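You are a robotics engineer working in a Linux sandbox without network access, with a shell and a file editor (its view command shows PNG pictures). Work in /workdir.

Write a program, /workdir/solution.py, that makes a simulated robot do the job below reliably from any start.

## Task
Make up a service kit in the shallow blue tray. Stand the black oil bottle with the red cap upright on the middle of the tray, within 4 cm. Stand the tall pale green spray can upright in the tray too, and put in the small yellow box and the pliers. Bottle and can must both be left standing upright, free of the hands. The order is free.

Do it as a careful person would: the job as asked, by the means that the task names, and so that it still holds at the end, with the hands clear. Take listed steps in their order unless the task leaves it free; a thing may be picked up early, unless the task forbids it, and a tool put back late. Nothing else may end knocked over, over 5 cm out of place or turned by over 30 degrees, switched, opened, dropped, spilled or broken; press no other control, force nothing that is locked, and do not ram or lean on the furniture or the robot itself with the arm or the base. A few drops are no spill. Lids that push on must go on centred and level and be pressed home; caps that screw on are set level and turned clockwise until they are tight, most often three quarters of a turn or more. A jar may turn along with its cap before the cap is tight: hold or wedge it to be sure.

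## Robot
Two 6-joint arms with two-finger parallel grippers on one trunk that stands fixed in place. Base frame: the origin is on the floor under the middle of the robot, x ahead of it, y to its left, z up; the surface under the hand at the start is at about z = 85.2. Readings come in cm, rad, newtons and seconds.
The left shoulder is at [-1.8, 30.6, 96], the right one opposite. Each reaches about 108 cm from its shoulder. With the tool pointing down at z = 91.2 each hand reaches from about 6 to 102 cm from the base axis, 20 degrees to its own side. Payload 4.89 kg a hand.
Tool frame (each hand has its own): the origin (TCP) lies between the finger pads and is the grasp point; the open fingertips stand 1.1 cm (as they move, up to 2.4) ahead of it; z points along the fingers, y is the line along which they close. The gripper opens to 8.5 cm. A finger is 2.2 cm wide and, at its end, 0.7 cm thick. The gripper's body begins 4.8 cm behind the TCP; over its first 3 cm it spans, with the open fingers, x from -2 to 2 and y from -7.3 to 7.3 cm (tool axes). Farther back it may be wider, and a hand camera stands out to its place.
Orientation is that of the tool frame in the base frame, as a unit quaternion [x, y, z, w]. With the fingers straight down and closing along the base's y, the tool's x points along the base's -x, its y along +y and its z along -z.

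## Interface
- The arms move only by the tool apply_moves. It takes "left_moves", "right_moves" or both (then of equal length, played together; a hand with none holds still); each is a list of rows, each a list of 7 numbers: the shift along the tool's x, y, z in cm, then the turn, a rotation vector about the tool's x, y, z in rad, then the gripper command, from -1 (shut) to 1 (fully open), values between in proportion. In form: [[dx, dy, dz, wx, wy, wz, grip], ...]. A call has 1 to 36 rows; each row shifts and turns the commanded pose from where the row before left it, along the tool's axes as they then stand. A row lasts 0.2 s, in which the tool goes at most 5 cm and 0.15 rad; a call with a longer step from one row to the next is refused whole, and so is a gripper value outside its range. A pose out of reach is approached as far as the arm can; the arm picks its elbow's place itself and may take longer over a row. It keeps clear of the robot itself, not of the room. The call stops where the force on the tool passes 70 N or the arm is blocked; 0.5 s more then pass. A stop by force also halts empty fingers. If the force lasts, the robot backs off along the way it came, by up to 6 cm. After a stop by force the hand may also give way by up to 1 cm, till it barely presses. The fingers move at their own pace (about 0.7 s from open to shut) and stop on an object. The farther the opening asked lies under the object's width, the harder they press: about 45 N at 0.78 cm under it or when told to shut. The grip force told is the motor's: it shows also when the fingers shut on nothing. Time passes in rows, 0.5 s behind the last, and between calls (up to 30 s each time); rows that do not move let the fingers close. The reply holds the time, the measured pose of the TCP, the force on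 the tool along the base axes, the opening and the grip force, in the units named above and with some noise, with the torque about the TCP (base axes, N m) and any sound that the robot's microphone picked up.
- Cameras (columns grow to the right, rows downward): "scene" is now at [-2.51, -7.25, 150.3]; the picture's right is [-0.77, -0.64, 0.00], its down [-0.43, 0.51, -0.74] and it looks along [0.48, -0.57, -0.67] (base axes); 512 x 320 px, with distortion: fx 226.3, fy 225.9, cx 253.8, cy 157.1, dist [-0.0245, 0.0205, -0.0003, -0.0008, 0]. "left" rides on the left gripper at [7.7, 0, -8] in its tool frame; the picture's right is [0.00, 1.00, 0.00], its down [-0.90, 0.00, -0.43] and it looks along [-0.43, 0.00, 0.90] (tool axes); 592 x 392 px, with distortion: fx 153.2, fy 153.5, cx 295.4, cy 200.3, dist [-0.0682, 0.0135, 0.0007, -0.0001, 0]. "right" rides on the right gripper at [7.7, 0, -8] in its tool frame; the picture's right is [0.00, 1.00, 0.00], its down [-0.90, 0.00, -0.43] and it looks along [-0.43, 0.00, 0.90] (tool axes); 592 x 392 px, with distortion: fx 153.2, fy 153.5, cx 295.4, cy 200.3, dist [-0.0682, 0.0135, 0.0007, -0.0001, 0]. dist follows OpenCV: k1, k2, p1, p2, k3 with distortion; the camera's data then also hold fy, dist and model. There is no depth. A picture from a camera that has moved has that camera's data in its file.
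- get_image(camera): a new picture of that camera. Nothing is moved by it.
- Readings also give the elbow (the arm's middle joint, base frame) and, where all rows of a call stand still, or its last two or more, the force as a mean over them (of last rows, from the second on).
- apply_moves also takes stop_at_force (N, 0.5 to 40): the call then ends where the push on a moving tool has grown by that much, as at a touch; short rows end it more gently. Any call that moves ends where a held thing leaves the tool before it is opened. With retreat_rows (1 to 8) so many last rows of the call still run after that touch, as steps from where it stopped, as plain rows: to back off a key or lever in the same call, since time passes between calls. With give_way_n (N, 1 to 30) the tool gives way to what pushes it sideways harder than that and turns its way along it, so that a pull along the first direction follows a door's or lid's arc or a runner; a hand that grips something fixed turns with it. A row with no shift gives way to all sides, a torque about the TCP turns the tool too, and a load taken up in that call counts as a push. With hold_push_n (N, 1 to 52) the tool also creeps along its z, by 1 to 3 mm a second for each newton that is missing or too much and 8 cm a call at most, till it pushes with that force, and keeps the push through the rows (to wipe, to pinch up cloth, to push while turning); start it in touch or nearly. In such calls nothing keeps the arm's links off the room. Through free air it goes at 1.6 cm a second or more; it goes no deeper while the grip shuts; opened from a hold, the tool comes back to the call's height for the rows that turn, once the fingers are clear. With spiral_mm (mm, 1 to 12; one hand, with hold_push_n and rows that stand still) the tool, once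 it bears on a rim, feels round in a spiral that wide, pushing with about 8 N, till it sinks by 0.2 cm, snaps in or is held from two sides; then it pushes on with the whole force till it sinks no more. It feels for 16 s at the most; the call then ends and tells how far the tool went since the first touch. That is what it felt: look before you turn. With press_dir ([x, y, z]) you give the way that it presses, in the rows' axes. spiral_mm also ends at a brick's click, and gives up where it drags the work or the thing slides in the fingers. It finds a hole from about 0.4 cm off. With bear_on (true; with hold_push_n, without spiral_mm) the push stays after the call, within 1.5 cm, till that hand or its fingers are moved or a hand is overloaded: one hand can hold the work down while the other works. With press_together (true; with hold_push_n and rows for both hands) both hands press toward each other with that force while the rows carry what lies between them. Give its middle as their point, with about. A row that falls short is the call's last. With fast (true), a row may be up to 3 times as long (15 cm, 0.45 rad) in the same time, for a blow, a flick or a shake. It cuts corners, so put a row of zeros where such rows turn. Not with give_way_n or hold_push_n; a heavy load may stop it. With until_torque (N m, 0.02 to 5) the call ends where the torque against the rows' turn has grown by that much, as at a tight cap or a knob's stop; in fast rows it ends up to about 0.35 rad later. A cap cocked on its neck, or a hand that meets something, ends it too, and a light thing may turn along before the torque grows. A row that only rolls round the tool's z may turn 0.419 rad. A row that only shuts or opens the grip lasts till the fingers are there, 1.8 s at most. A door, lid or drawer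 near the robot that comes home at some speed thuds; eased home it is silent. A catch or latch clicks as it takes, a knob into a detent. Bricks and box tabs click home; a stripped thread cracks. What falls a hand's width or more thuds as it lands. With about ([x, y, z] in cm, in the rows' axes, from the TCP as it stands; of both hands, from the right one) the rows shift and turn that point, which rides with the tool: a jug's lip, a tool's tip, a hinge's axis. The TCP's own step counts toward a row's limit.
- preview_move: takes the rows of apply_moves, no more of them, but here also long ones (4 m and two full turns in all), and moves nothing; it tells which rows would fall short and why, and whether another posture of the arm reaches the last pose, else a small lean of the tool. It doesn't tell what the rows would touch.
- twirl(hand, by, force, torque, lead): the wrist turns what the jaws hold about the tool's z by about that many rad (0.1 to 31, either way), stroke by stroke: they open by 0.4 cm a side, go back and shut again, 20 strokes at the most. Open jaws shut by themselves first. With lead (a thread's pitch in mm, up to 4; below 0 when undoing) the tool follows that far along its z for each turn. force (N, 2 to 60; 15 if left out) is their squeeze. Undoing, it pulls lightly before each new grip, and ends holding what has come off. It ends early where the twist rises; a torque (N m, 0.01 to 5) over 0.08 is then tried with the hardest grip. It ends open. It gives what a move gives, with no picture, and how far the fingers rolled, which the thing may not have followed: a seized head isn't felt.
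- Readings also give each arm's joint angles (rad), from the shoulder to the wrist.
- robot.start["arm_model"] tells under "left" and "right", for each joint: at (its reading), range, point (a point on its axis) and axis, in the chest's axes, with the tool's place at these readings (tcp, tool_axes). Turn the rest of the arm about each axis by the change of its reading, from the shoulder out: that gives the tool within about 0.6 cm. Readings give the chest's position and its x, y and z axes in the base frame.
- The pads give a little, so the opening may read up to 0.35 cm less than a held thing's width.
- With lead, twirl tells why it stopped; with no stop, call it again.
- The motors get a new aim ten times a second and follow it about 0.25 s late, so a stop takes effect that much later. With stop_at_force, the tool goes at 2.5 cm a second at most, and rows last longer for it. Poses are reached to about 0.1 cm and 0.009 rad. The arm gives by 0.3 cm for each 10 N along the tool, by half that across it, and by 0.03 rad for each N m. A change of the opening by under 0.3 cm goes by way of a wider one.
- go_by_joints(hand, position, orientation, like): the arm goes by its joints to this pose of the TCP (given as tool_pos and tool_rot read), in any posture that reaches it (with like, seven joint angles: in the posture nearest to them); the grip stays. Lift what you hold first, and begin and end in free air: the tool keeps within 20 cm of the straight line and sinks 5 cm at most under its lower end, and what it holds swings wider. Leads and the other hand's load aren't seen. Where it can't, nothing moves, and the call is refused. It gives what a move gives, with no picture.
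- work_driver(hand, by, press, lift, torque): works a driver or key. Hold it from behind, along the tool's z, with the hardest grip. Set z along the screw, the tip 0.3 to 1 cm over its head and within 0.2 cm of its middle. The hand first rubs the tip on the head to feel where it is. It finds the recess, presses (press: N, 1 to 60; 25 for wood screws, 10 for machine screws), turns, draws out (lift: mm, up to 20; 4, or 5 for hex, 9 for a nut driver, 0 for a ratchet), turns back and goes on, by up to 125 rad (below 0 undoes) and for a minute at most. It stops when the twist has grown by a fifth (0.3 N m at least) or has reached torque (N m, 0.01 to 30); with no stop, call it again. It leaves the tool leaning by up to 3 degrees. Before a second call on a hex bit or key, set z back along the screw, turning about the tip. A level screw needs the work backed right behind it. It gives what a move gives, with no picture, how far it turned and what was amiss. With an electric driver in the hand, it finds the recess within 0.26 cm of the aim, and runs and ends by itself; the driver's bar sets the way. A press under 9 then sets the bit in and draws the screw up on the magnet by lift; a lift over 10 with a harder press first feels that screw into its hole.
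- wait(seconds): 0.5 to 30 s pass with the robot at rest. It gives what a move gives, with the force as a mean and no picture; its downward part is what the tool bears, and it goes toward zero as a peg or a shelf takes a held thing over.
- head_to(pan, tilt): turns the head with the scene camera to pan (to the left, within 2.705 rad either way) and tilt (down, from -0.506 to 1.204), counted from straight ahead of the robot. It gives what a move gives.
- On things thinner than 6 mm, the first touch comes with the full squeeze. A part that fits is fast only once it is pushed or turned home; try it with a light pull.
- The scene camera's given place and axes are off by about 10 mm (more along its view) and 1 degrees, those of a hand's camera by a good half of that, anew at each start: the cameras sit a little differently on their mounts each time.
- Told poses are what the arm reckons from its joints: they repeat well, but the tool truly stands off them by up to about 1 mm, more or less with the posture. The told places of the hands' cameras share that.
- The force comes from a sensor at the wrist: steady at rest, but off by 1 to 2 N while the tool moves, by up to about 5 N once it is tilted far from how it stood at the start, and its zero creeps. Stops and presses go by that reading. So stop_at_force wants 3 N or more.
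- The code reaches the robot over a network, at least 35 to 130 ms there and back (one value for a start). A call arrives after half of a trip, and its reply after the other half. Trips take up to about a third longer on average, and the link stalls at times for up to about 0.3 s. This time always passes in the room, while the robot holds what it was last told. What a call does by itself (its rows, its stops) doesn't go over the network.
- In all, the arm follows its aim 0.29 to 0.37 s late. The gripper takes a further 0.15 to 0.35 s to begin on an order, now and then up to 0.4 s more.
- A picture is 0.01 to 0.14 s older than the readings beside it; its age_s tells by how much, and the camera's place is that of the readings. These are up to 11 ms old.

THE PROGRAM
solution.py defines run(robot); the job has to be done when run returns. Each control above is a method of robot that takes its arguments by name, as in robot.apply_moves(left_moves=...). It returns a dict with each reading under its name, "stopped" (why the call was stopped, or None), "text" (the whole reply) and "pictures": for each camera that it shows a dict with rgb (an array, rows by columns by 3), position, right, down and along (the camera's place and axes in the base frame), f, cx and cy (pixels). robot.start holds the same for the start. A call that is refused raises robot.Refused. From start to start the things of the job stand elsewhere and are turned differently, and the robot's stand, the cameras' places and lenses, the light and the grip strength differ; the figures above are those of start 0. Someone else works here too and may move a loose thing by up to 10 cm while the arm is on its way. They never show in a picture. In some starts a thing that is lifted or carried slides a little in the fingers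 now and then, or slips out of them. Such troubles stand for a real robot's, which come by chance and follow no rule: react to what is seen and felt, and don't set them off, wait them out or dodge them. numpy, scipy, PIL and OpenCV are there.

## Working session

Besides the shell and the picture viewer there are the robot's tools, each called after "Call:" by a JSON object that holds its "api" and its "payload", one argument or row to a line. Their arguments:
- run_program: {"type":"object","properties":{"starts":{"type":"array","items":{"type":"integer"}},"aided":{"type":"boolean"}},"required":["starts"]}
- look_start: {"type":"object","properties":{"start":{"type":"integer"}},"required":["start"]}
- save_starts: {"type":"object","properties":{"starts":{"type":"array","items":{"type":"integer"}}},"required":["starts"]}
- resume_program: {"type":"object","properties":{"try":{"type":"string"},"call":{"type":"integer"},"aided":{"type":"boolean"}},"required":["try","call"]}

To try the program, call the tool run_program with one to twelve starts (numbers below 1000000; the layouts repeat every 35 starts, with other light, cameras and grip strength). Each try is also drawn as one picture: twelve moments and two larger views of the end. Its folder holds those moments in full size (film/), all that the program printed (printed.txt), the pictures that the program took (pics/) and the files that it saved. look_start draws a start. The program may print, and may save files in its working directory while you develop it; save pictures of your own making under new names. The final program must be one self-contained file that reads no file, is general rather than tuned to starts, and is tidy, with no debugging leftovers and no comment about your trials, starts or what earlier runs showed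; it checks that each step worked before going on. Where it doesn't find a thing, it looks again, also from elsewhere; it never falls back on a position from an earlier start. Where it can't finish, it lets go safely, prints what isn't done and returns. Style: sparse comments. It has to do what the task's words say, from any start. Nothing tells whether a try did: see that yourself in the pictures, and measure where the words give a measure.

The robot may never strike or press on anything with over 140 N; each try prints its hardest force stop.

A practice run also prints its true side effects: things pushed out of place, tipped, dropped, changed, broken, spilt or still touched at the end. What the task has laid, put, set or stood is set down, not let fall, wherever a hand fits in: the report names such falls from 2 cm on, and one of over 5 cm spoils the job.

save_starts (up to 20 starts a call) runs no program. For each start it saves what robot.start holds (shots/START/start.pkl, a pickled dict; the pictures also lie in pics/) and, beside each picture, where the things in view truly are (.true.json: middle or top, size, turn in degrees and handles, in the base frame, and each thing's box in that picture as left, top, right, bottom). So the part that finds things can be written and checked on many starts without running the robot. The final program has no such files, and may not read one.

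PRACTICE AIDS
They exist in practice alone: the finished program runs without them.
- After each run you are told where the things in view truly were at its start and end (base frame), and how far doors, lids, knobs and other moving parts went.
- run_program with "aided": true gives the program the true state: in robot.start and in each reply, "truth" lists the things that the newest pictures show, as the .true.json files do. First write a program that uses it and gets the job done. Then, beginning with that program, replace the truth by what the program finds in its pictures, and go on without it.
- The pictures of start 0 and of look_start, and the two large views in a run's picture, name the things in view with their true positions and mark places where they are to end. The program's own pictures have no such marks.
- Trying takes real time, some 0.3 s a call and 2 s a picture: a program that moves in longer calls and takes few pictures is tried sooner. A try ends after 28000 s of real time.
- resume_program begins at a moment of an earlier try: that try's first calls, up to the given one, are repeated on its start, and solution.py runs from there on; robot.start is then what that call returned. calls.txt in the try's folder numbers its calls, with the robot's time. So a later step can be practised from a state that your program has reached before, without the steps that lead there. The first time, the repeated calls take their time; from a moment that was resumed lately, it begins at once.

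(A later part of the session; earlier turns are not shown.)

```bash
cd /workdir && cat src/a_head.py src/f_plan.py dev/dbg.py
```

```text
"""Make up a service kit: oil bottle, spray can, yellow box and pliers go into the blue tray.

Lengths are in cm, angles in rad, in the robot's base frame. A thing's own frame has its origin
in the middle of its foot and z up.
"""
import copy
import itertools
import re
from collections import namedtuple

import cv2
import numpy as np
from scipy import ndimage, optimize
from scipy.spatial.transform import Rotation

BENCH = 85.2
TRAY_FLOOR = BENCH + 0.4
FULL_OPEN = 8.5
MOST_ROWS = 36
UP = np.array([0.0, 0.0, 1.0])
HANDS = ("left", "right")

Pose = namedtuple("Pose", "p R")


def unit(v):
    v = np.asarray(v, float)
    return v / (np.linalg.norm(v, axis=-1, keepdims=True) + 1e-12)


def turn(vector):
    vector = np.asarray(vector, float)
    return Rotation.from_rotvec(vector.reshape(-1, 3)).as_matrix().reshape(vector.shape[:-1] + (3, 3))


def turn_z(angle):
    return turn(np.multiply.outer(angle, UP))


def turn_between(R0, R1):
    return Rotation.from_matrix(R1 @ R0.T).as_rotvec()


def heading(R):
    return np.arctan2(R[1, 0] - R[0, 1], R[0, 0] + R[1, 1])


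def wrap(angle, period=2 * np.pi):
    return (angle + period / 2) % period - period / 2


def apply(pose, points):
    return pose.p[..., None, :] + points @ np.swapaxes(pose.R, -1, -2)


def compose(a, b):
    return Pose(a.p + (a.R @ b.p[..., None])[..., 0], a.R @ b.R)


def invert(pose):
    R = np.swapaxes(pose.R, -1, -2)
    return Pose(-(R @ pose.p[..., None])[..., 0], R)


def shifted(pose, by):
    return Pose(pose.p + by, pose.R)


def nth(poses, index):
    return Pose(poses.p[index], poses.R[index])


def stack(poses):
    return Pose(np.array([q.p for q in poses]), np.array([q.R for q in poses]))


def join(paths):
    return Pose(np.concatenate([q.p for q in paths]), np.concatenate([q.R for q in paths]))


def standing(x, y, yaw=0.0, z=BENCH):
    return Pose(np.array([x, y, z], float), turn_z(yaw))


def tool_axes(yaw, lean=0.0):
    """Fingers down with the camera toward yaw, then leaning about the line along which they close."""
    return turn_z(yaw) @ np.diag([1.0, -1.0, -1.0]) @ turn([0.0, lean, 0.0])


def lean_of(R):
    return np.arccos(np.clip(R[..., 2, 2], -1, 1))



# ---------------------------------------------------------------- grips and places

ORDER = ("pliers", "box", "can", "bottle")
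HOVER = 7.0
ABOVE_ALL = BENCH + 28
OVER_HANDLES = 13.0
WIDTH = {"bottle": 4.0, "can": 6.5, "box": 2.8, "pliers": 2.0}
APPROACH = {"bottle": 7.2, "can": FULL_OPEN, "box": 6.4, "pliers": 4.8}
RELEASE = {"bottle": 6.2, "can": FULL_OPEN, "box": 5.2, "pliers": 3.8}
MIDDLE = {"bottle": (0, 0, 9), "can": (0, 0, 10), "box": (0, 0, 4.25), "pliers": (-3, 0.5, 0.6)}
ALL_ROUND = np.arange(24) * np.pi / 12

Plan = namedtuple("Plan", "tool legs gap merit carry", defaults=(None,))


def backed(tools, by):
    return Pose(tools.p - by * tools.R[..., 2], tools.R)


def lowest_point(name, pose):
    return (apply(pose, BALLS[name][:, :3])[:, 2] - BALLS[name][:, 3]).min()


def grips(name, pose):
    """Tool poses that take hold of the thing, and how much each is disliked."""
    if name == "bottle":
        rows = [((0, 0, 21.3), yaw, lean, 0.012 * abs(lean)) for yaw in ALL_ROUND for lean in range(-60, 61, 15)]
    elif name == "can":
        upright = (16.8, 55, 0.4), (15.5, 65, 0.1), (13.0, 72, 0), (14.5, 80, 0.3)
        yaws, holds = (ALL_ROUND, upright) if lean_of(pose.R) < 0.5 else (ALL_ROUND[6::12], [(11.0, lean, 0) for lean in (66, 74, 82, 90)])
        rows = [((0, 0, height), yaw, side * lean, cost + 0.3 * (side < 0)) for yaw in yaws for side in (1, -1) for height, lean, cost in holds]
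    elif name == "box" and lean_of(pose.R) < 0.5:
        rows = [((0, 0, 6.2), yaw, lean, 0.012 * abs(lean)) for yaw in ALL_ROUND[::6] for lean in range(-60, 61, 15)]
    else:
        flat = name == "pliers"
        long_axis = pose.R[:, 0 if flat else 2]
        point = apply(pose, np.array([(0.1, 0, 0.6) if flat else MIDDLE[name]]))[0]
        pose = standing(*point[:2], np.arctan2(long_axis[1], long_axis[0]), lowest_point(name, pose) + (0.1 if flat else 0.6))
        rows = [(1.1 * np.sin(np.radians(abs(lean))) * UP - finger_reach(WIDTH[name]) * tool_axes(yaw, np.radians(lean))[:, 2], yaw, lean,
                 0.06 * abs(lean) + 0.002 * lean ** 2 + 0.8 * (yaw == 0) if flat else 0.012 * abs(lean))
                for yaw in (0, np.pi) for lean in np.arange(-4, 5) * (8 if flat else 11)]
    tools = stack([Pose(np.array(point, float), tool_axes(yaw, np.radians(lean))) for point, yaw, lean, _ in rows])
    return compose(pose, tools), np.array([row[3] for row in rows])


def in_tray(name, pose, tray):
    """How far the thing keeps within the tray's walls."""
    x, y, _ = np.moveaxis(apply(compose(invert(tray), pose), BALLS[name][:, :3]), -1, 0)
    return (-outline_distance(x, y, *TRAY_HALF, TRAY_CORNER) - 1.0 - BALLS[name][:, 3]).min(-1)


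def is_done(name, things):
    if name not in things or "tray" not in things:
        return False
    pose, tray = things[name], things["tray"]
    if name == "bottle" and np.linalg.norm((pose.p - tray.p)[:2]) > 2.8:
        return False
    return in_tray(name, pose, tray) > -0.8 and (name in ("box", "pliers") or lean_of(pose.R) < 0.1)


def at_rest(name, R):
    """The nearest orientation in which the thing may be set down."""
    axes = {"box": np.r_[R.T, -R.T], "pliers": np.array([R[:, 2], -R[:, 2]])}.get(name, R.T[2:])
    axis = axes[np.argmax(axes[:, 2])]
    return turn(unit(np.cross(axis, UP)) * np.arccos(np.clip(axis[2], -1, 1))) @ R


def in_the_way(room, name, spots):
    """Dislike of spots that things still to come will need: the flat pliers get the end that the bottle comes in by."""
    things, tray = room.things, room.things["tray"]
    to_come = [other for other in ORDER if other != name and other in things and not is_done(other, things)]
    side = np.sign((things["bottle"].p - tray.p) @ tray.R[:, 0]) if "bottle" in to_come else 0
    at_that_end = side * (spots - tray.p) @ tray.R[:, 0] > 0
    if name == "pliers":
        return 1.5 * ~at_that_end * bool({"box", "can"} & set(to_come))
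    costs = 1.5 * at_that_end * ("pliers" in to_come)
    for other in {"bottle", "can"} & set(to_come):
        lane = np.linspace(things[other].p, tray.p, 20)
        costs = costs + 0.15 * np.clip(14 - np.linalg.norm(spots[:, None] - lane, axis=-1).min(1), 0, None)
    return costs


def places(room, name, pose):
    """Poses for the thing in the tray, turned about the vertical from pose, and how much each is disliked."""
    tray, rest = room.things["tray"], at_rest(name, pose.R)
    if name == "bottle":
        spots = apply(tray, np.array([(0, 0, 0), (1.5, 0, 0), (-1.5, 0, 0), (0, 1.5, 0), (0, -1.5, 0)]))
        costs = np.linalg.norm(spots - tray.p, axis=1)
    else:
        spots = apply(tray, np.array([(side * x, y, 0) for side in (1, -1) for x in (9, 10.5, 12, 13.5, 15)
                                      for y in (-7, -5, -2.5, 0, 2.5, 5, 7)]))
        costs = in_the_way(room, name, spots)
    spots, costs = np.repeat(spots, 24, 0), np.repeat(costs, 24)
    across = rest[:, np.argmin(np.abs(rest[2]) + [0, 0.1, 0.2])]
    R = np.tile(turn_z(ALL_ROUND + heading(tray.R) - np.arctan2(across[1], across[0])), (len(spots) // 24, 1, 1)) @ rest
    p = spots - (R @ MIDDLE[name]) * [1, 1, 0]
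    p[:, 2] = TRAY_FLOOR - lowest_point(name, Pose(np.zeros(3), rest))
    poses = Pose(p, R)
    keep = in_tray(name, poses, tray) > 0.9
    if name != "bottle":
        balls = apply(poses, BALLS[name][:, :3])
        off_middle = (np.linalg.norm((balls - tray.p)[..., :2], axis=-1) - BALLS[name][:, 3]).min(1)
        keep &= (off_middle > 7.5) | is_done("bottle", room.things)
        costs = costs + 0.25 * np.clip(10 - off_middle, 0, None)
    return nth(poses, keep), costs[keep]


def strain(arm, tools):
    """Dislike of postures near the ends of the arm's reach and of its joints' ranges."""
    q = arm.solve(tools)[0]
    return np.clip(0.3 - np.minimum(q - arm.LOW, arm.HIGH - q), 0, None).sum(-1) * 4


def worth(gaps):
    return np.where(gaps > 0, 2.2 * np.sqrt(np.clip(gaps, 0, 2.5)), 5 * gaps - 1)


def rank_places(room, grip, start):
    """Tool poses that set the held thing down, best first; their gaps and merits."""
    name, in_hand = grip.held
    room, arm = room.having(name, None), room.arms[grip.hand]
    poses, costs = places(room, name, compose(start, in_hand))
    tools = compose(poses, invert(in_hand))
    swing = room.swing_gaps(grip, start, tools)
    keep = arm.solve(tools)[1] & arm.solve(backed(tools, HOVER))[1] & (swing > -0.5)
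    tools, costs, swing = nth(tools, keep), costs[keep], swing[keep]
    gaps = np.minimum(room.clearance(Grip(grip.hand, RELEASE[name], grip.held), tools), swing + 1)
    gaps = np.minimum(gaps, room.clearance(Grip(grip.hand, RELEASE[name]), backed(tools, HOVER)))
    merits = worth(gaps) - costs - 0.06 * effort(arm, start, tools) - strain(arm, tools)
    order = np.argsort(-merits)
    return nth(tools, order), gaps[order], merits[order]


def descent(grip, tool):
    """The last stretch to the pose that sets the thing down. Hanging pliers land on their handles and are laid over."""
    name, in_hand = grip.held
    if name != "pliers":
        return line(shifted(tool, 2.5 * UP), tool)
    share = np.linspace(0, 1, 5)[:, None]
    arc = grip.hang * ((share - 0.55) * (tool.R @ in_hand.R[:, 0]) + (1 - share ** 2 / 3) * UP)
    points = dense(np.r_[[(*arc[0, :2], OVER_HANDLES)], arc, [np.zeros(3)]])[:-3]
    return Pose(tool.p + points, np.tile(tool.R, (len(points), 1, 1)))


def plan_to(room, grip, start, tool, gap=np.inf, merit=0.0):
    """The way by which the held thing is set down with the tool at this pose."""
    room, down = room.having(grip.held[0], None), descent(grip, tool)
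    legs, way = room.route(grip, start, nth(down, 0), down.p[0, 2], enough=1.0)
    if not legs:
        return None
    way = min(way, room.clearance(grip, down).min() + 0.5)
    height = legs[1].p[0, 2] - tool.p[2]
    return Plan(tool, legs, min(gap, way), merit - 0.1 * max(height - 5, 0) + 3 * min(way - 1, 0))


def plan_carry(room, grip, start, tries=6):
    tools, gaps, merits = rank_places(room, grip, start)
    best = None
    for i in range(min(tries, len(gaps))):
        if best and best.merit > merits[i] - 0.4:
            break
        plan = plan_to(room, grip, start, nth(tools, i), gaps[i], merits[i])
        if plan and (not best or plan.merit > best.merit):
            best = plan
    return best


def plan_pick(room, hand, start, name):
    """The grip from which the thing can best be brought to a place in the tray, with the route to above it."""
    arm, pose, empty = room.arms[hand], room.things[name], Grip(hand, APPROACH[name])
    tools, costs = grips(name, pose)
    for R in room.tried[name][1:]:
        costs = costs + np.clip(1.5 - np.linalg.norm(tools.R - R, axis=(1, 2)), 0, None)
    gaps = np.min([room.clearance(empty, backed(tools, by), name) for by in (0, HOVER / 2, HOVER)]
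                  + [room.swing_gaps(empty, start, backed(tools, HOVER)) + 0.5], 0)
    merits = worth(gaps) - costs - 0.04 * effort(arm, start, tools) - strain(arm, tools)
    options = []
    for i in np.argsort(-merits):
        if gaps[i] < -1 or (len(options) > 3 and merits[i] + 3.3 < sorted(o[0] for o in options)[-3]) or len(options) > 30:
            break
        grip = Grip(hand, WIDTH[name], (name, compose(invert(nth(tools, i)), pose)))
        place_merits = rank_places(room, grip, nth(tools, i))[2]
        if len(place_merits):
            options.append((merits[i] + place_merits[0], i, grip))
    best = None
    for promise, i, grip in sorted(options, reverse=True)[:5]:
        if best and best.merit > promise - 0.5:
            break
        tool = nth(tools, i)
        near = np.linalg.norm(start.p - backed(tool, HOVER).p) < 8
        legs, gap = room.high_route(empty, start, backed(tool, HOVER), BENCH if near else ABOVE_ALL)
        carry = gap > -1 and plan_carry(room, grip, shifted(tool, UP), tries=2)
        if carry:
            plan = Plan(tool, legs, min(gaps[i], gap, carry.gap), merits[i] + carry.merit + 5 * min(gap - 0.5, 0), carry)
            best = plan if not best or plan.merit > best.merit else best
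    return best


def plan_order(room, hand, start, names, least_gap, bound=np.inf):
    """The least lack of room with which these things can go in one after the other, the first of them, and its plan."""
    best = min(bound, 5.0 * len(names)), None, None
    for name in names:
        plan = best[0] > 0.2 and plan_pick(room, hand, start, name)
        lack = max(0.2 - plan.gap, 0) if plan and plan.gap > least_gap else np.inf
        if lack < best[0] - 0.2:
            after = room.having(name, compose(compose(plan.carry.tool, invert(plan.tool)), room.things[name]))
            others = [other for other in names if other != name]
            lack += plan_order(after, hand, backed(plan.carry.tool, HOVER), others, least_gap, best[0] - lack)[0]
        if lack < best[0] - 0.2:
            best = lack, name, plan
    return best


# ---- development wrapper
import pickle, time, traceback
LOG=open('log.txt','w')
def log(*a):
    LOG.write(' '.join(str(np.round(x,2).tolist()) if isinstance(x,(np.ndarray,float)) else str(x) for x in a)+'\n'); LOG.flush()
class Spy:
    def __init__(s,robot): s.r=robot; s.start=robot.start; s.Refused=robot.Refused; s.shots=[]; s.state=dict(robot.start); s.n=0; s.last={}
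    def __getattr__(s,k):
        f=getattr(s.r,k)
        def call(**kw):
            r=f(**kw); s.n+=1
            if k=='get_image':
                c=kw['camera']; d=dict(r['pictures'][c]); d['cam']=c; d['truth']=r.get('truth'); d['opening']=s.state.get(c+'_opening'); d['time']=s.state['time_s']; d['things']={n:tuple(p) for n,p in JOB.room.things.items()}; d['held']=JOB.held and (JOB.held[0],tuple(JOB.held[1])); d['call']=s.n; s.shots.append(d)
                d['tool']=(s.state.get(c+'_tool_pos'),s.state.get(c+'_tool_rot')); ch=[]
                for t in r.get('truth') or []:
                    nm=t['name']; v=np.array(t.get('centre') or t.get('top') or [0,0,0]); o=s.last.get(nm)
                    if o is None or np.abs(o-v).max()>.15: ch.append('%s %s %s'%(nm.split()[-1],v.tolist(),t.get('yaw','')))
                    s.last[nm]=v
                if JOB.held:
                    T=JOB.tool(); key=dict(box=('box',),can=('can','button'),bottle=('bottle','lid'),pliers=('pliers',))[JOB.held[0]]; ch=[x for x in ch if x.split()[0] not in key+('handle',)]
                    for t in r.get('truth') or []:
                        if t['name'].split()[-1] in key:
                            v=(np.array(t['centre'])-T.p); o=s.inhand.setdefault(t['name'],T.R.T@v); dv=v-T.R@o
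                            if np.abs(dv).max()>.25: ch.append('SLID %s %s'%(t['name'].split()[-1],np.round(dv,1).tolist()))
                else: s.inhand={}
                log('#%d pic %d %s'%(s.n,len(s.shots)-1,c),'; '.join(ch))
            elif k!='preview_move':
                s.state.update(r); h='left' if 'left_moves' in kw else 'right' if 'right_moves' in kw else getattr(s,'h','right'); s.h=h
                log('#%d t=%.1f'%(s.n,r['time_s']),k[:5],h[0],len(kw.get(h+'_moves',[])),{a:b for a,b in kw.items() if 'moves' not in a} or '','p',np.array(r[h+'_tool_pos']),'o',r[h+'_opening'],'F',np.array(r.get(h+'_mean force',r[h+'_ft_force'])),'q1',r[h+'_joint angles'][0],r['stopped'] or '',[l for l in r['text'].split('\n') if any(w in l for w in('sound','hardest','heard'))] or '')
            return r
        return call
_run=globals().get('run')
def run(robot):
    spy=Spy(robot)
    try: BODY(spy)
    except Exception: log(traceback.format_exc()); print(traceback.format_exc()[-600:])
    finally:
        c=JOB.room.clutter
        pickle.dump(dict(shots=spy.shots,start=dict(robot.start),fix=JOB.cameras[JOB.hand].fix,hand=JOB.hand,clutter=c and dict(origin=c.origin,heights=c.heights,bench=c.bench,field=np.float16(c.field))),open('shots.pkl','wb'))
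_init=Job.__init__
def _i(self,robot):
    global JOB; JOB=self; _init(self,robot)
Job.__init__=_i
```

```bash
cd /workdir && cat src/e_room.py src/d_map.py
```

```text
# ---------------------------------------------------------------- clearance and paths

# held: the thing's name and its pose in the tool frame; hang: how far held pliers hang down
Grip = namedtuple("Grip", "hand opening held hang", defaults=(None, 0.0))
LINKS = len(Arm.RADII)


def load_balls(held, on_the_way):
    """The held thing's balls in the tool frame. On the way, the pliers may swing down and creep at any time."""
    name, in_hand = held
    points = BALLS[name][:, :3]
    if name == "pliers" and on_the_way:
        R = turn(np.outer(np.linspace(0, 1.5, 4), unit(np.cross(UP, in_hand.R[:, 0]))))
        in_hand, points = Pose(in_hand.p + 0.6 * in_hand.R[:, 2], R @ in_hand.R), points * [1.2, 1, 0]
    points = apply(in_hand, points).reshape(-1, 3)
    return np.c_[points, np.resize(BALLS[name][:, 3], len(points))]


class Room:
    """What is where, and how much room a hand's pose leaves."""

    def __init__(self, arms, cameras):
        self.arms, self.cameras = arms, cameras
        self.things, self.resting = {}, {}
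        self.tried, self.barred = {name: [] for name in BALLS}, []
        self.clutter = self.bounds = None

    def having(self, name, pose):
        """The same room with the thing at that pose, or without it."""
        other = copy.copy(self)
        other.things = {n: p for n, p in {**self.things, name: pose}.items() if p}
        return other

    def fence(self, discs):
        """Keeps the arms over the area that these discs (x, y, radius) span: beyond it there may be walls."""
        outward = ring(1, 1, 1, 0, 32)[:, :2]
        self.bounds = outward, (discs[:, :2] @ outward.T + discs[:, 2:]).max(0)

    def within(self, points):
        outward, limits = self.bounds
        return (limits - points[..., :2] @ outward.T).min(-1)

    def body(self, grip, tool):
        arm = self.arms[grip.hand]
        q, ok, links = arm.solve(tool)
        hand = hand_balls(grip.opening, self.cameras[grip.hand])
        points, radii = np.concatenate([links, apply(tool, hand[:, :3])], -2), np.r_[arm.RADII, hand[:, 3]]
        return q, ok, points, radii

    def to_things(self, points, apart_from=None):
        return np.min([distance_to(name, pose, points) for name, pose in self.things.items() if name != apart_from]
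                      + [np.full(points.shape[:-1], 20.0)], 0)

    def gaps(self, grip, tools, target=None, on_the_way=False):
        """Each ball's gap at each tool pose, less a margin for what isn't known exactly; the balls; the joints."""
        q, ok, points, radii = self.body(grip, tools)
        own, knuckles = len(radii), LINKS + FINGER_BALLS
        margin = np.r_[np.full(LINKS, 0.7), np.full(own - LINKS, 0.4)]
        if grip.held:
            balls = load_balls(grip.held, on_the_way)
            points = np.concatenate([points, apply(tools, balls[:, :3])], 1)
            radii, margin = np.r_[radii, balls[:, 3]], np.r_[margin, np.full(len(balls), 0.3)]
        gap = np.minimum(self.within(points), self.to_things(points, target))
        if self.clutter:
            gap[:, 2:] = np.minimum(gap[:, 2:], self.clutter.distance(points[:, 2:]))
        above = points[..., 2] - BENCH
        above[:, :2] += 5
        above[:, LINKS:knuckles] += 5
        above[:, knuckles:own] += 1
        above[:, own:] += 0.7 if on_the_way and grip.held and grip.held[0] != "pliers" else 20
        gap = np.minimum(gap, above)
        trunk = np.hypot(points[..., 0] + 3, points[..., 1]) - 6
        gap = np.minimum(gap, trunk) - radii - margin

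        outer = np.r_[LINKS - 3:LINKS, LINKS + 8:len(radii)]
        own_arm = np.linalg.norm(points[:, outer, None] - points[:, None, :11], axis=-1) - radii[outer, None] - radii[:11]
        gap[:, outer] = np.minimum(gap[:, outer], own_arm.min(2) + 0.5)
        for hand, (other, other_radii) in self.resting.items():
            if hand != grip.hand:
                large = other_radii > 2
                apart = np.linalg.norm(points[:, :, None] - other[large], axis=-1) - np.maximum(other_radii[large], 8)
                gap = np.minimum(gap, apart.min(2) - radii - 1)
        if target in self.things:
            rest = np.r_[:LINKS, knuckles:own]
            touch = distance_to(target, self.things[target], points[:, rest]) - radii[rest]
            gap[:, rest] = np.minimum(gap[:, rest], 4 * (touch - 0.15))
        for posture in self.barred:
            gap[:, LINKS - 1] = np.minimum(gap[:, LINKS - 1], 15 * np.linalg.norm(q - posture, axis=1) - 4)
        gap[~ok] = -20
        return gap, points, q

    def clearance(self, grip, tools, target=None):
        ok = self.arms[grip.hand].solve(tools)[1]
        least = np.full(ok.shape, -20.0)
        if ok.any():
            least[ok] = self.gaps(grip, nth(tools, ok), target)[0].min(1)
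        return least

    def swing_gaps(self, grip, start, tools):
        """The shoulder's least gap as it swings round from the start to each pose, whatever the route."""
        arm, angles = self.arms[grip.hand], np.linspace(-2.9, 2.9, 291)
        gaps = self.to_things(arm.shoulder(angles)) - arm.RADII[0] - 0.7
        at = np.clip(np.searchsorted(angles, arm.solve(start)[0][0]), 1, len(angles) - 1)
        gaps = np.where(gaps >= gaps[at - 1:at + 1].min(), np.maximum(gaps, 0.5), gaps)
        least = np.r_[np.minimum.accumulate(gaps[:at][::-1])[::-1], np.minimum.accumulate(gaps[at:])]
        return np.interp(arm.solve(tools)[0][..., 0], angles, least)

    def path_gap(self, grip, path, enough):
        """The least gap along the path. A ball that is in a tight spot at either end may stay as near to it."""
        gap, points, q = self.gaps(grip, path, on_the_way=True)
        if gap[1:].min(initial=0) <= -20 or np.abs(np.diff(q, axis=0)).max(initial=0) > 0.6:
            return -20.0
        credit = 0
        for end in (0, -1):
            near = np.clip(2 - np.linalg.norm(points - points[end], axis=-1) / 5, 0, 1)
            credit = np.maximum(credit, (enough - gap[end] + 0.25) * near * (gap > gap[end] - 0.25))
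        return (gap + credit)[1:].min()

    def route(self, grip, start, goal, lowest=BENCH, enough=2.5):
        """Up, across and down, no higher than is worth it. Returns the legs and their clearance."""
        across = np.cross(UP, unit((goal.p - start.p) * [1, 1, 0]))
        base = max(lowest, min(start.p[2], goal.p[2]))
        options = itertools.product((0, 1.2, 2.3, 3.5, 5, 6.5, 8, 11, 15, 20, 26, 33), (0, 6, -6, 13, -13), (0, 1))
        best, best_merit = (None, -np.inf), -np.inf
        for cost, rise, bow, long_way in sorted((0.05 * (o[0] + 0.4 * abs(o[1]) + 8 * o[2]), *o) for o in options):
            if enough - cost < best_merit:
                break
            a, b = (self.arms[grip.hand].raised(q, max(base + rise - q.p[2], 0)) for q in (start, goal))
            middle = line(a, b, bow * across, long_way)
            if self.arms[grip.hand].solve(middle)[1][1:].all():
                legs = [line(start, a), middle, line(b, goal)]
                gap = self.path_gap(grip, join(legs), enough)
                merit = min(gap, enough) + 2 * min(gap - 0.5, 0) - cost
                if merit > best_merit:
                    best, best_merit = (legs, gap), merit
        return best

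    def high_route(self, grip, start, goal, height):
        """A route at that height if there is a clear one, else at any."""
        legs, gap = self.route(grip, start, goal, height)
        return (legs, gap) if gap > 0.5 else self.route(grip, start, goal)

    def lowered(self, grip, legs):
        """The same route, kept low wherever there is room: what is carried low can't fall far."""
        start, middle, goal = nth(legs[0], 0), legs[1], nth(legs[2], -1)
        needed = np.minimum(self.gaps(grip, middle, on_the_way=True)[0], 2.4) - 0.1
        drops, steps = np.zeros(len(middle.p)), np.arange(len(middle.p))
        for drop in np.arange(0, 30, 0.5):
            clear = (self.gaps(grip, shifted(middle, -(drop + 0.5) * UP), on_the_way=True)[0] > needed).all(1)
            drops[clear & (drops == drop)] += 0.5
            if drops.max() <= drop:
                break
        drops[-1] = min(drops[-1], middle.p[-1, 2] - goal.p[2])
        drops = (drops + 1.5 * np.abs(steps[:, None] - steps)).min(1)
        middle = shifted(middle, -drops[:, None] * UP)
        low = [line(start, nth(middle, 0)), middle, line(nth(middle, -1), goal)]
        return low if self.path_gap(grip, join(low), 1.0) > min(self.path_gap(grip, join(legs), 1.0), 1.0) - 0.2 else legs


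def line(start, goal, bow=0.0, long_way=False):
    """Poses from start to goal; the turn about the vertical is kept apart, so that upright stays upright."""
    spin = heading(goal.R @ start.R.T)
    if long_way:
        spin -= np.copysign(2 * np.pi, spin)
    rest = turn_between(start.R, turn_z(-spin) @ goal.R)
    steps = max((np.linalg.norm(goal.p - start.p) + np.linalg.norm(bow)) / 2.0, (abs(spin) + np.linalg.norm(rest)) / 0.12)
    t = np.linspace(0, 1, int(np.ceil(steps)) + 1 + (steps == 0))[:, None]
    return Pose(start.p + t * (goal.p - start.p) + np.sin(np.pi * t) * bow, turn_z(spin * t[:, 0]) @ turn(t * rest) @ start.R)


def pieces(path, most):
    """The path cut into even pieces of at most so many steps."""
    steps = len(path.p) - 1
    cuts = np.linspace(0, steps, 1 + int(np.ceil(steps / max(most, 1)))).round().astype(int)
    return [nth(path, slice(a, b + 1)) for a, b in zip(cuts, cuts[1:])]


def timed(path, speed, spin):
    """The path resampled to one pose a row, in runs that fit into a call, each with a gentle start and end."""
    angles = Rotation.from_matrix(np.swapaxes(path.R[:-1], 1, 2) @ path.R[1:]).as_rotvec()
    cost = np.maximum(np.linalg.norm(np.diff(path.p, axis=0), axis=1) / speed, np.linalg.norm(angles, axis=1) / spin)
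    clock = np.r_[0, np.cumsum(cost + 1e-9)]
    runs = int(np.ceil((clock[-1] - 0.01) / (MOST_ROWS - 3)))
    for run in range(runs):
        rows = np.arange(int(np.ceil(clock[-1] / runs)) + (2 if clock[-1] > 1 else 0))
        pace = np.minimum(np.minimum(rows, rows[::-1]) + 1, 3)
        at = np.interp((run + np.cumsum(pace) / pace.sum()) * clock[-1] / runs, clock, np.arange(len(clock)))
        i = np.minimum(at.astype(int), len(cost) - 1)
        t = (at - i)[:, None]
        yield Pose(path.p[i] + t * (path.p[i + 1] - path.p[i]), path.R[i] @ turn(t * angles[i]))


def camera_poses(room, grip, start, eyes, aims):
    """Tool poses within reach that put the camera at the eyes with the aims in the free part of its picture,
    and the effort of getting there."""
    eyes, aims = (np.repeat(a, 12, 0) for a in np.broadcast_arrays(eyes, aims))
    spins = np.arange(len(eyes)) * np.pi / 6
    z = unit(aims - eyes)
    x = unit(np.cross(np.c_[np.sin(spins), -np.cos(spins), 0 * spins], z))
    R = np.stack([x, np.cross(z, x), z], -1)
    tools = Pose(eyes - R @ room.cameras[grip.hand], R)
    q, ok, _ = room.arms[grip.hand].solve(tools)
    ok &= (z[:, 2] < -0.55) & (np.abs(q[:, 5]) < 2.6) & (room.swing_gaps(grip, start, tools) > 0.4)
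    return nth(tools, ok), effort(room.arms[grip.hand], start, nth(tools, ok))


def effort(arm, start, tools):
    return np.abs(arm.solve(tools)[0] - arm.solve(start)[0]) @ [2, 1, 1, 1, 1, 1.5]


# ---------------------------------------------------------------- everything else on the bench

BASELINE = 6.0


def stereo_ranges(main, other, rays, focal=150.0, search=80):
    """The range along each of the main view's rays; NaN where the two views don't match."""
    x = unit(other.pose.p - main.pose.p)
    y = unit(np.cross(main.pose.R[:, 2], x))
    R = np.c_[x, y, np.cross(x, y)]
    local = rays @ R
    at = local[..., :2] / local[..., 2:] * focal
    low, high = np.maximum(at.min((0, 1)), -340) - [search, 0], np.minimum(at.max((0, 1)), 340)
    u, v = np.meshgrid(np.arange(low[0], high[0]), np.arange(low[1], high[1]))
    plane = np.dstack([u, v, np.full(u.shape, focal)]) @ R.T
    (a, seen_a), (b, seen_b) = (view.sample(np.uint8(np.clip((view.logs - 2.9) * 95, 0, 255)), view.pose.p + plane)
                                for view in (main, other))
    matcher = cv2.StereoSGBM_create(0, search, 5, P1=600, P2=2400, disp12MaxDiff=1, preFilterCap=31, uniquenessRatio=10,
                                    speckleWindowSize=60, speckleRange=1, mode=cv2.STEREO_SGBM_MODE_HH4)
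    shift = matcher.compute(a, b).astype(np.float32) / 16
    columns = np.clip(np.arange(shift.shape[1]) - np.rint(shift).astype(int), 0, shift.shape[1] - 1)
    shift[~seen_a | ~np.take_along_axis(seen_b, columns, 1) | (shift < 2)] = np.nan
    shift = cv2.remap(shift, np.float32(at - low), None, cv2.INTER_NEAREST, borderValue=np.nan)
    return focal * np.linalg.norm(other.pose.p - main.pose.p) / shift / local[..., 2]


class Clutter:
    """A height map, in 1 cm cells, of what is neither the robot nor a thing of the job."""

    def __init__(self, middle, half=65, top=42):
        self.origin = np.array([middle[0] - half, middle[1] - half, BENCH - 3])
        self.cells = self.origin + np.moveaxis(np.mgrid[:2 * half, :2 * half, :top], 0, -1)
        self.solid, self.empty = np.zeros((2,) + self.cells.shape[:3], np.float32)

    def add(self, station, is_known):
        """Takes in a station's views: cells vote solid just behind the surface seen, and empty before it."""
        main = station[-1]
        rays = unit(main.camera.rays) @ main.pose.R.T
        one, other = (stereo_ranges(main, view, rays) for view in station[:-1])
        ranges = np.where(np.abs(1 / one - 1 / other) < 0.007 / BASELINE, (one + other) / 2, np.nan)
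        valid = np.isfinite(ranges)
        known = np.zeros(ranges.shape, np.float32)
        known[valid] = is_known(main.pose.p + rays[valid] * ranges[valid, None])
        at = np.float32(main.project(self.cells).reshape(len(self.cells), -1, 2))
        ranges, known = (cv2.remap(np.float32(image), at, None, cv2.INTER_NEAREST, borderValue=np.nan).reshape(self.solid.shape)
                         for image in (ranges, known))
        far = np.linalg.norm(self.cells - main.pose.p, axis=-1)
        weight = np.minimum(45 / far, 1.2) ** 2
        self.solid += weight * ((far > ranges - 0.5) & (far < ranges + 2.5) & (known == 0))
        self.empty += weight * (far < ranges - 0.7)

    def settle(self, things_distance):
        solid = (self.solid > 0.9) & (self.solid > self.empty)
        self.bench = self.cells[:, :, 0, :2][ndimage.binary_opening(solid[:, :, 1:5].any(2), np.ones((5, 5)))]
        solid[solid] = things_distance(self.cells[solid]) > 1.5
        solid[:, :, :6] = False
        labels = ndimage.label(solid)[0]
        solid &= np.bincount(labels.ravel())[labels] > 40
        steps = np.arange(solid.shape[2])
        self.heights = ndimage.grey_closing(ndimage.median_filter((solid * steps).max(2), 3), 3)
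        under = (steps <= self.heights[..., None]) & (self.heights > 0)[..., None]
        under[0, 0, 0] = True
        self.field = np.float32(ndimage.distance_transform_edt(~under) - ndimage.distance_transform_edt(under) + under - 0.5)

    def distance(self, points):
        at = points - self.origin
        within = np.clip(at, 0, np.array(self.field.shape) - 1)
        return ndimage.map_coordinates(self.field, np.moveaxis(within, -1, 0), order=1) + np.linalg.norm(at - within, axis=-1)
```

```bash
cd /workdir && cat dev/t_slip3.py; ls tmp | head -40; cat dev/t_run.py | head -40; sed -n 1,200p src/c_camera.py
```

```text
from t_slip2 import *
name=sys.argv[1]; n=0
for o,V in holds(name):
    if len(V)<2: continue
    ref=S.fit(name,S.compose(V[0].tool,S.Pose(*o['in_hand'])),[V[0]],ways=np.eye(6)[:3],trust=0.3); app=S.compose(S.invert(V[0].tool),ref)
    t0=o['shots'][0]['true']; row=[]; bad=False
    if not t0: continue
    c0=V[0].tool.R.T@(np.array(t0['centre'])-V[0].tool.p)
    for s,v in zip(o['shots'][1:],V[1:]):
        if not s['true']: continue
        p0=S.compose(v.tool,app); mid=S.apply(p0,np.array([S.MIDDLE[name]]))[0]; drops=np.arange(0,4.1,.25); tilts=np.array([0,-.13,.13,-.26,.26,-.39,.39]); T=[]
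        for a in tilts:
            R=S.turn(a*v.tool.R[:,1]); T.append([S.agreement(name,S.Pose(mid+R@(p0.p-mid)-d*S.UP,R@p0.R),v)[0] for d in drops])
        T=np.array(T); i,j=np.unravel_index(T.argmax(),T.shape); tr=np.array(s['true']['centre'])-v.tool.p-v.tool.R@c0; tt=s['true'].get('tilt',0)-t0.get('tilt',0); n+=1
        row.append('%.0f/%d %.1f|%.1f/%.1f (%.2f %.2f %.2f)'%(np.degrees(tilts[i]),tt,-drops[j],-drops[T[0].argmax()],tr[2],T[0,0],T[0].max(),T.max())); bad|=T.max()>T[0].max()+.04 or abs(tt)>6
    if bad: print(o['tag'],' | '.join(row[:6]))
print(n)
a.txt
b.txt
built.py
c.txt
clutter.pkl
f.py
f2.py
fix.pkl
fix008_1.pkl
fix008_15.pkl
fix008_21.pkl
fix008_24.pkl
fix008_28.pkl
fix008_32.pkl
fix008_34.pkl
fix008_9.pkl
holds_bottle.pkl
holds_box.pkl
holds_can.pkl
log.txt
m1.py
p0.txt
p1.txt
p2.txt
pa.txt
pb.txt
shots.pkl
sol010.py
src_014
src_016
src_021
from t_find import *
def open_run(run,s):
    D=load(s,run); h=[x['cam'] for x in D['shots'] if x['cam']!='scene'][0]; cam=S.Camera(D['start']['pictures'][h],tool_of(D['start'],h))
    V=lambda i: S.View(cam,D['shots'][i],min(8.5,D['shots'][i]['opening']))
    for i in range(9): V(i)
    if 'fix' in D: cam.fix=D['fix']; cam.calibrated=True
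    else:
        T=truth(D); S.calibrate(cam,[S.View(cam,D['start']['pictures'][h],8.5)]+[V(i) for i in range(2,15,3)],np.array([55,-55,85.2]))
    return D,V
def truth_at(D,i):
    T={t['name']:t for t in D['start']['truth']}
    for s in D['shots'][:i+1]:
        for t in s['truth'] or []: T[t['name']]=t
    return T
COL=dict(blue=(255,0,0),red=(0,0,255),yellow=(0,255,255),green=(0,255,0),purple=(255,0,255))
def overlay(v,P={},masks=True):
    im=(255*(v.rgb[...,::-1]/255.)**.8).astype(np.uint8).copy()
    if masks:
        for c,m in v.masks.items(): im[m&v.free]=(im[m&v.free]*.5+np.array(COL[c])*.5)
        im[~v.free]//=2
    for n,p in P.items():
        for c,pts in S.PARTS.get(n,[]):
            cv2.drawContours(im,cv2.findContours(v.silhouette(S.apply(p,pts)).view(np.uint8),0,1)[0],-1,(255,255,255),1)
        if n=='pliers':
            for u in v.project(S.apply(p,np.c_[np.concatenate(S.SLEEVES+[S.HEAD]),np.full(28,.7)])): cv2.circle(im,tuple(np.int32(u).tolist()),1,(0,0,255),-1)
    return im

import fake,copy
def restore(run,s,i,truth_things=False):
    D,V=open_run(run,s); r=fake.Fake(s%35); r.start=D['start']; r.st=dict(D['start']); j=S.Job(r); h=D['hand']; sh=D['shots'][i]
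    j.take_stock=lambda v:None; j.room.things={n:S.Pose(*p) for n,p in D['shots'][15]['things'].items()}; j.prepare()
    j.room.things={n:S.Pose(*p) for n,p in sh['things'].items()}; j.cameras[h]=V(0).camera
    c=S.Clutter.__new__(S.Clutter); c.__dict__.update(D['clutter']); c.field=np.float32(c.field); j.room.clutter=c; j.refence()
    for d in (r.st,j.state): d[h+'_tool_pos'],d[h+'_tool_rot']=sh['tool']; d[h+'_opening']=sh['opening']
    j.held=sh['held'] and (sh['held'][0],S.Pose(*sh['held'][1])); return j,D,V
def why(room,grip,tools,target=None):
    if tools.p.ndim==1: tools=S.stack([tools])
    g,pts,q=room.gaps(grip,tools,target,len(tools.p)>3); i,b=np.unravel_index(g.argmin(),g.shape); p=pts[i,b]
    d={n:S.distance_to(n,P,p) for n,P in room.things.items() if not(grip.held and n==grip.held[0])}; d['clutter']=room.clutter.distance(p[None])[0]; d['bench']=p[2]-S.BENCH; d['fence']=room.within(p)
    return 'gap %.1f step %d/%d ball %d at %s %s q %s'%(g.min(),i,len(g),b,np.round(p),[(k,round(float(v),1)) for k,v in sorted(d.items(),key=lambda x:x[1])[:2]],np.round(q[i],1))

# ---------------------------------------------------------------- cameras

class Camera:
    """A camera's told place on its hand, and the correction found for it."""

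    def __init__(self, picture, tool=None):
        self.fix = np.zeros(6)
        self.calibrated, self.gains = False, []
        self.mount = None if tool is None else compose(invert(tool), told_pose(picture))
        self.matrix = np.array([[picture["f"], 0, picture["cx"]], [0, picture["fy"], picture["cy"]], [0, 0, 1.0]])
        self.dist = np.array(picture["dist"], float)
        rows, columns = picture["rgb"].shape[:2]
        self.rays = self.unproject(np.dstack(np.meshgrid(np.arange(columns), np.arange(rows))))

    def unproject(self, pixels):
        pixels = np.asarray(pixels, float)
        flat = cv2.undistortPointsIter(pixels.reshape(-1, 1, 2), self.matrix, self.dist, None, None, (3, 40, 1e-7))
        return np.concatenate([flat.reshape(pixels.shape), np.ones(pixels.shape[:-1] + (1,))], -1)

    def project(self, local):
        depth = np.maximum(local[..., 2], 0.05 * np.linalg.norm(local, axis=-1) + 1e-6)
        x, y = local[..., 0] / depth, local[..., 1] / depth
        k1, k2, p1, p2, k3 = self.dist
        r2 = x * x + y * y
        k = 1 + r2 * (k1 + r2 * (k2 + r2 * k3))
        u, v = x * k + 2 * p1 * x * y + p2 * (r2 + 2 * x * x), y * k + p1 * (r2 + 2 * y * y) + 2 * p2 * x * y
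        return np.clip(np.stack([u, v], -1) * np.diag(self.matrix)[:2] + self.matrix[:2, 2], -9999, 9999)

    def correction(self, fix=None):
        fix = self.fix if fix is None else fix
        return Pose(fix[:3], turn(fix[3:]))


def told_pose(picture):
    R = np.array([picture["right"], picture["down"], picture["along"]], float).T
    return Pose(np.array(picture["position"], float), Rotation.from_matrix(R).as_matrix())


def white_gains(image):
    """The gains that take out the colour cast that the dark greys show."""
    top, low = image.max(2), image.min(2)
    dark = (top < 60) & (top < 1.4 * low + 4)
    grey = np.median(image[dark], 0) + 2 if dark.sum() > 500 else np.ones(3)
    return np.float32(np.clip(grey.mean() / grey, 0.85, 1.18))


def colour_masks(r, g, b):
    return {
        "blue": (b - r > 0.27) & (g - r > 0.25 * (b - r)) & (g - r < 0.62 * (b - r)) & (b - r < 1.0) & (b > np.log(80)),
        "red": (r - g > 0.3) & (np.abs(g - b) < 0.3 * (r - g)) & (r > np.log(np.where(r - g > 0.65, 50, 90))),
        "yellow": (g - b > 0.4) & (np.abs(r - g) < 0.22 * (g - b)) & (g > np.log(55)),
        "green": (g - r > 0.04) & (g - b > 0.05) & (g - r < 0.35) & (g > np.log(85)),
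        "purple": (r - g > 0.13) & (b - g > 0.15) & (np.abs(r - b) < 0.3) & (b > np.log(45)),
    }


class View:
    def __init__(self, camera, picture, opening=None):
        self.camera, self.opening = camera, opening
        self.rgb = np.ascontiguousarray(picture["rgb"])
        self.told = told_pose(picture)
        image = cv2.GaussianBlur(self.rgb.astype(np.float32), (0, 0), 0.7)
        if not camera.calibrated:
            camera.gains.append(white_gains(image))
        self.logs = np.log(image * np.median(camera.gains, 0) + 10)
        self.masks = colour_masks(*np.moveaxis(self.logs, 2, 0))
        self.update()

    def update(self):
        self.pose = compose(self.told, self.camera.correction())
        self.free = np.ones(self.rgb.shape[:2], bool)
        if self.camera.mount is not None:
            self.tool = compose(self.told, invert(self.camera.mount))
            balls = hand_balls(self.opening, self.camera.mount.p)[:-2]
            self.free = ~self.covered(apply(self.tool, balls[:, :3]), balls[:, 3] + (0.2 if self.camera.calibrated else 0.8))
        self.inner = cv2.erode(self.free.view(np.uint8), np.ones((5, 5)), borderValue=0) > 0
        self.patches = {colour: cv2.connectedComponentsWithStats(np.uint8(mask & self.free), ltype=cv2.CV_16U)[1:]
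                        for colour, mask in self.masks.items()}

    def local(self, points):
        return (points - self.pose.p) @ self.pose.R

    def project(self, points):
        return self.camera.project(self.local(points))

    def on_level(self, pixels, z):
        rays = self.camera.unproject(pixels) @ self.pose.R.T
        return self.pose.p + rays * ((z - self.pose.p[2]) / np.minimum(rays[..., 2], -1e-3))[..., None]

    def covered(self, points, radii):
        """The pixels that show any of these balls."""
        rays, mask = unit(self.camera.rays[::2, ::2]), False
        for middle, radius in zip(self.local(points), radii):
            far = np.linalg.norm(middle)
            if far > radius:
                mask = mask | (rays @ middle > np.sqrt(far ** 2 - radius ** 2))
        return cv2.resize(np.uint8(mask), self.rgb.shape[1::-1], interpolation=cv2.INTER_NEAREST) > 0

    def sample(self, image, points):
        """The image's values at these points, and whether they are in sight."""
        at = np.atleast_3d(self.project(points).reshape(points.shape[0], -1, 2)).astype(np.float32)
        values = cv2.remap(image, at, None, cv2.INTER_LINEAR, borderMode=cv2.BORDER_REPLICATE)
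        seen = cv2.remap(self.free.view(np.uint8), at, None, cv2.INTER_NEAREST) > 0
        return values.reshape(points.shape[:-1] + image.shape[2:]), seen.reshape(points.shape[:-1])

    def silhouette(self, points):
        """The pixels within the convex outline of these points."""
        mask = np.zeros(self.rgb.shape[:2], np.uint8)
        local = self.local(points)
        local = local[local[:, 2] > 0.15 * np.linalg.norm(local, axis=1)]
        if len(local) > 2:
            hull = cv2.convexHull(np.float32(local[:, :2] / local[:, 2:]))[:, 0]
            edge = np.linspace(hull, np.roll(hull, -1, 0), 8, axis=1).reshape(-1, 2)
            cv2.fillPoly(mask, [np.int32(self.camera.project(np.c_[edge, np.ones(len(edge))]) * 8)], 1, shift=3)
        return mask > 0


def level_grid(middle, half, step, z):
    a = np.arange(-half, half, step)
    return np.stack(np.meshgrid(middle[0] + a, middle[1] + a, [z], indexing="ij"), -1)[:, :, 0]


def log_grey(view):
    return np.log(cv2.GaussianBlur(view.rgb.astype(np.float32).mean(2), (0, 0), 0.6) + 12)


def matched_pixels(views, middle, step=0.25):
    """Corners matched between each pair of views, after laying the views onto the bench."""
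    grid = level_grid(middle, 50, step, BENCH + 0.5)
    flat = []
    for view in views:
        image, seen = view.sample(log_grey(view), grid)
        image = np.uint8(np.clip(128 + 150 * (image - cv2.GaussianBlur(image, (0, 0), 6)), 0, 255))
        steep = unit(view.pose.p - grid)[..., 2] > 0.5
        flat.append((image, cv2.erode(np.uint8(seen & steep), np.ones((21, 21)))))
    flow = dict(winSize=(21, 21), maxLevel=2, criteria=(3, 30, 0.01))
    for i, j in itertools.combinations(range(len(views)), 2):
        (a, free_a), (b, free_b) = flat[i], flat[j]
        corners = cv2.goodFeaturesToTrack(a, 150, 0.01, 9, mask=free_a & free_b, blockSize=9)
        if corners is None:
            continue
        there, found, _ = cv2.calcOpticalFlowPyrLK(a, b, corners, None, **flow)
        back, _, _ = cv2.calcOpticalFlowPyrLK(b, a, there, None, **flow)
        good = (found[:, 0] > 0) & (np.linalg.norm(back - corners, axis=2)[:, 0] < 0.4)
        for k in np.flatnonzero(good):
            patches = [cv2.getRectSubPix(image, (17, 17), tuple(map(float, at[k, 0]))) for image, at in ((a, corners), (b, there))]
            good[k] = cv2.matchTemplate(*patches, cv2.TM_CCOEFF_NORMED)[0, 0] > 0.8
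        if good.sum() > 3:
            yield i, j, *(views[n].local(grid[0, 0] + np.c_[at[good, 0, ::-1] * step, np.zeros(good.sum())])
                          for n, at in ((i, corners), (j, there)))


def calibrate(camera, views, middle):
    """Finds how the camera truly sits on the hand, from views with the hand turned in different ways."""
    for _ in range(3):
        pairs = list(matched_pixels(views, middle))
        if sum(len(pair[2]) for pair in pairs) < 50:
            return

        def on_bench(fix):
            """For each match: how far apart its two rays meet the bench, and how that would change with its height."""
            poses = [compose(view.told, camera.correction(fix)) for view in views]
            apart, slant = [], []
            for i, j, a, b in pairs:
                a, b = a @ poses[i].R.T, b @ poses[j].R.T
                a, b = a / a[:, 2:], b / b[:, 2:]
                apart.append(poses[i].p - poses[j].p + a * (BENCH + 0.1 - poses[i].p[2]) - b * (BENCH + 0.1 - poses[j].p[2]))
                slant.append(a - b)
            return np.concatenate(apart), np.concatenate(slant)

        slant = on_bench(camera.fix)[1]
        along = unit(slant) / np.hypot(0.12, 0.25 * np.linalg.norm(slant, axis=1, keepdims=True))
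        across = np.cross(UP, unit(slant)) / 0.12

        def misses(fix):
            apart = on_bench(fix)[0]
            return np.r_[fix / np.repeat([0.6, 0.01], 3), (apart * along).sum(1), (apart * across).sum(1)]

        for scale in (4.0, 1.0):
            camera.fix = optimize.least_squares(misses, camera.fix, loss="cauchy", f_scale=scale, x_scale="jac").x
        camera.calibrated = True
        for view in views:
            view.update()
```

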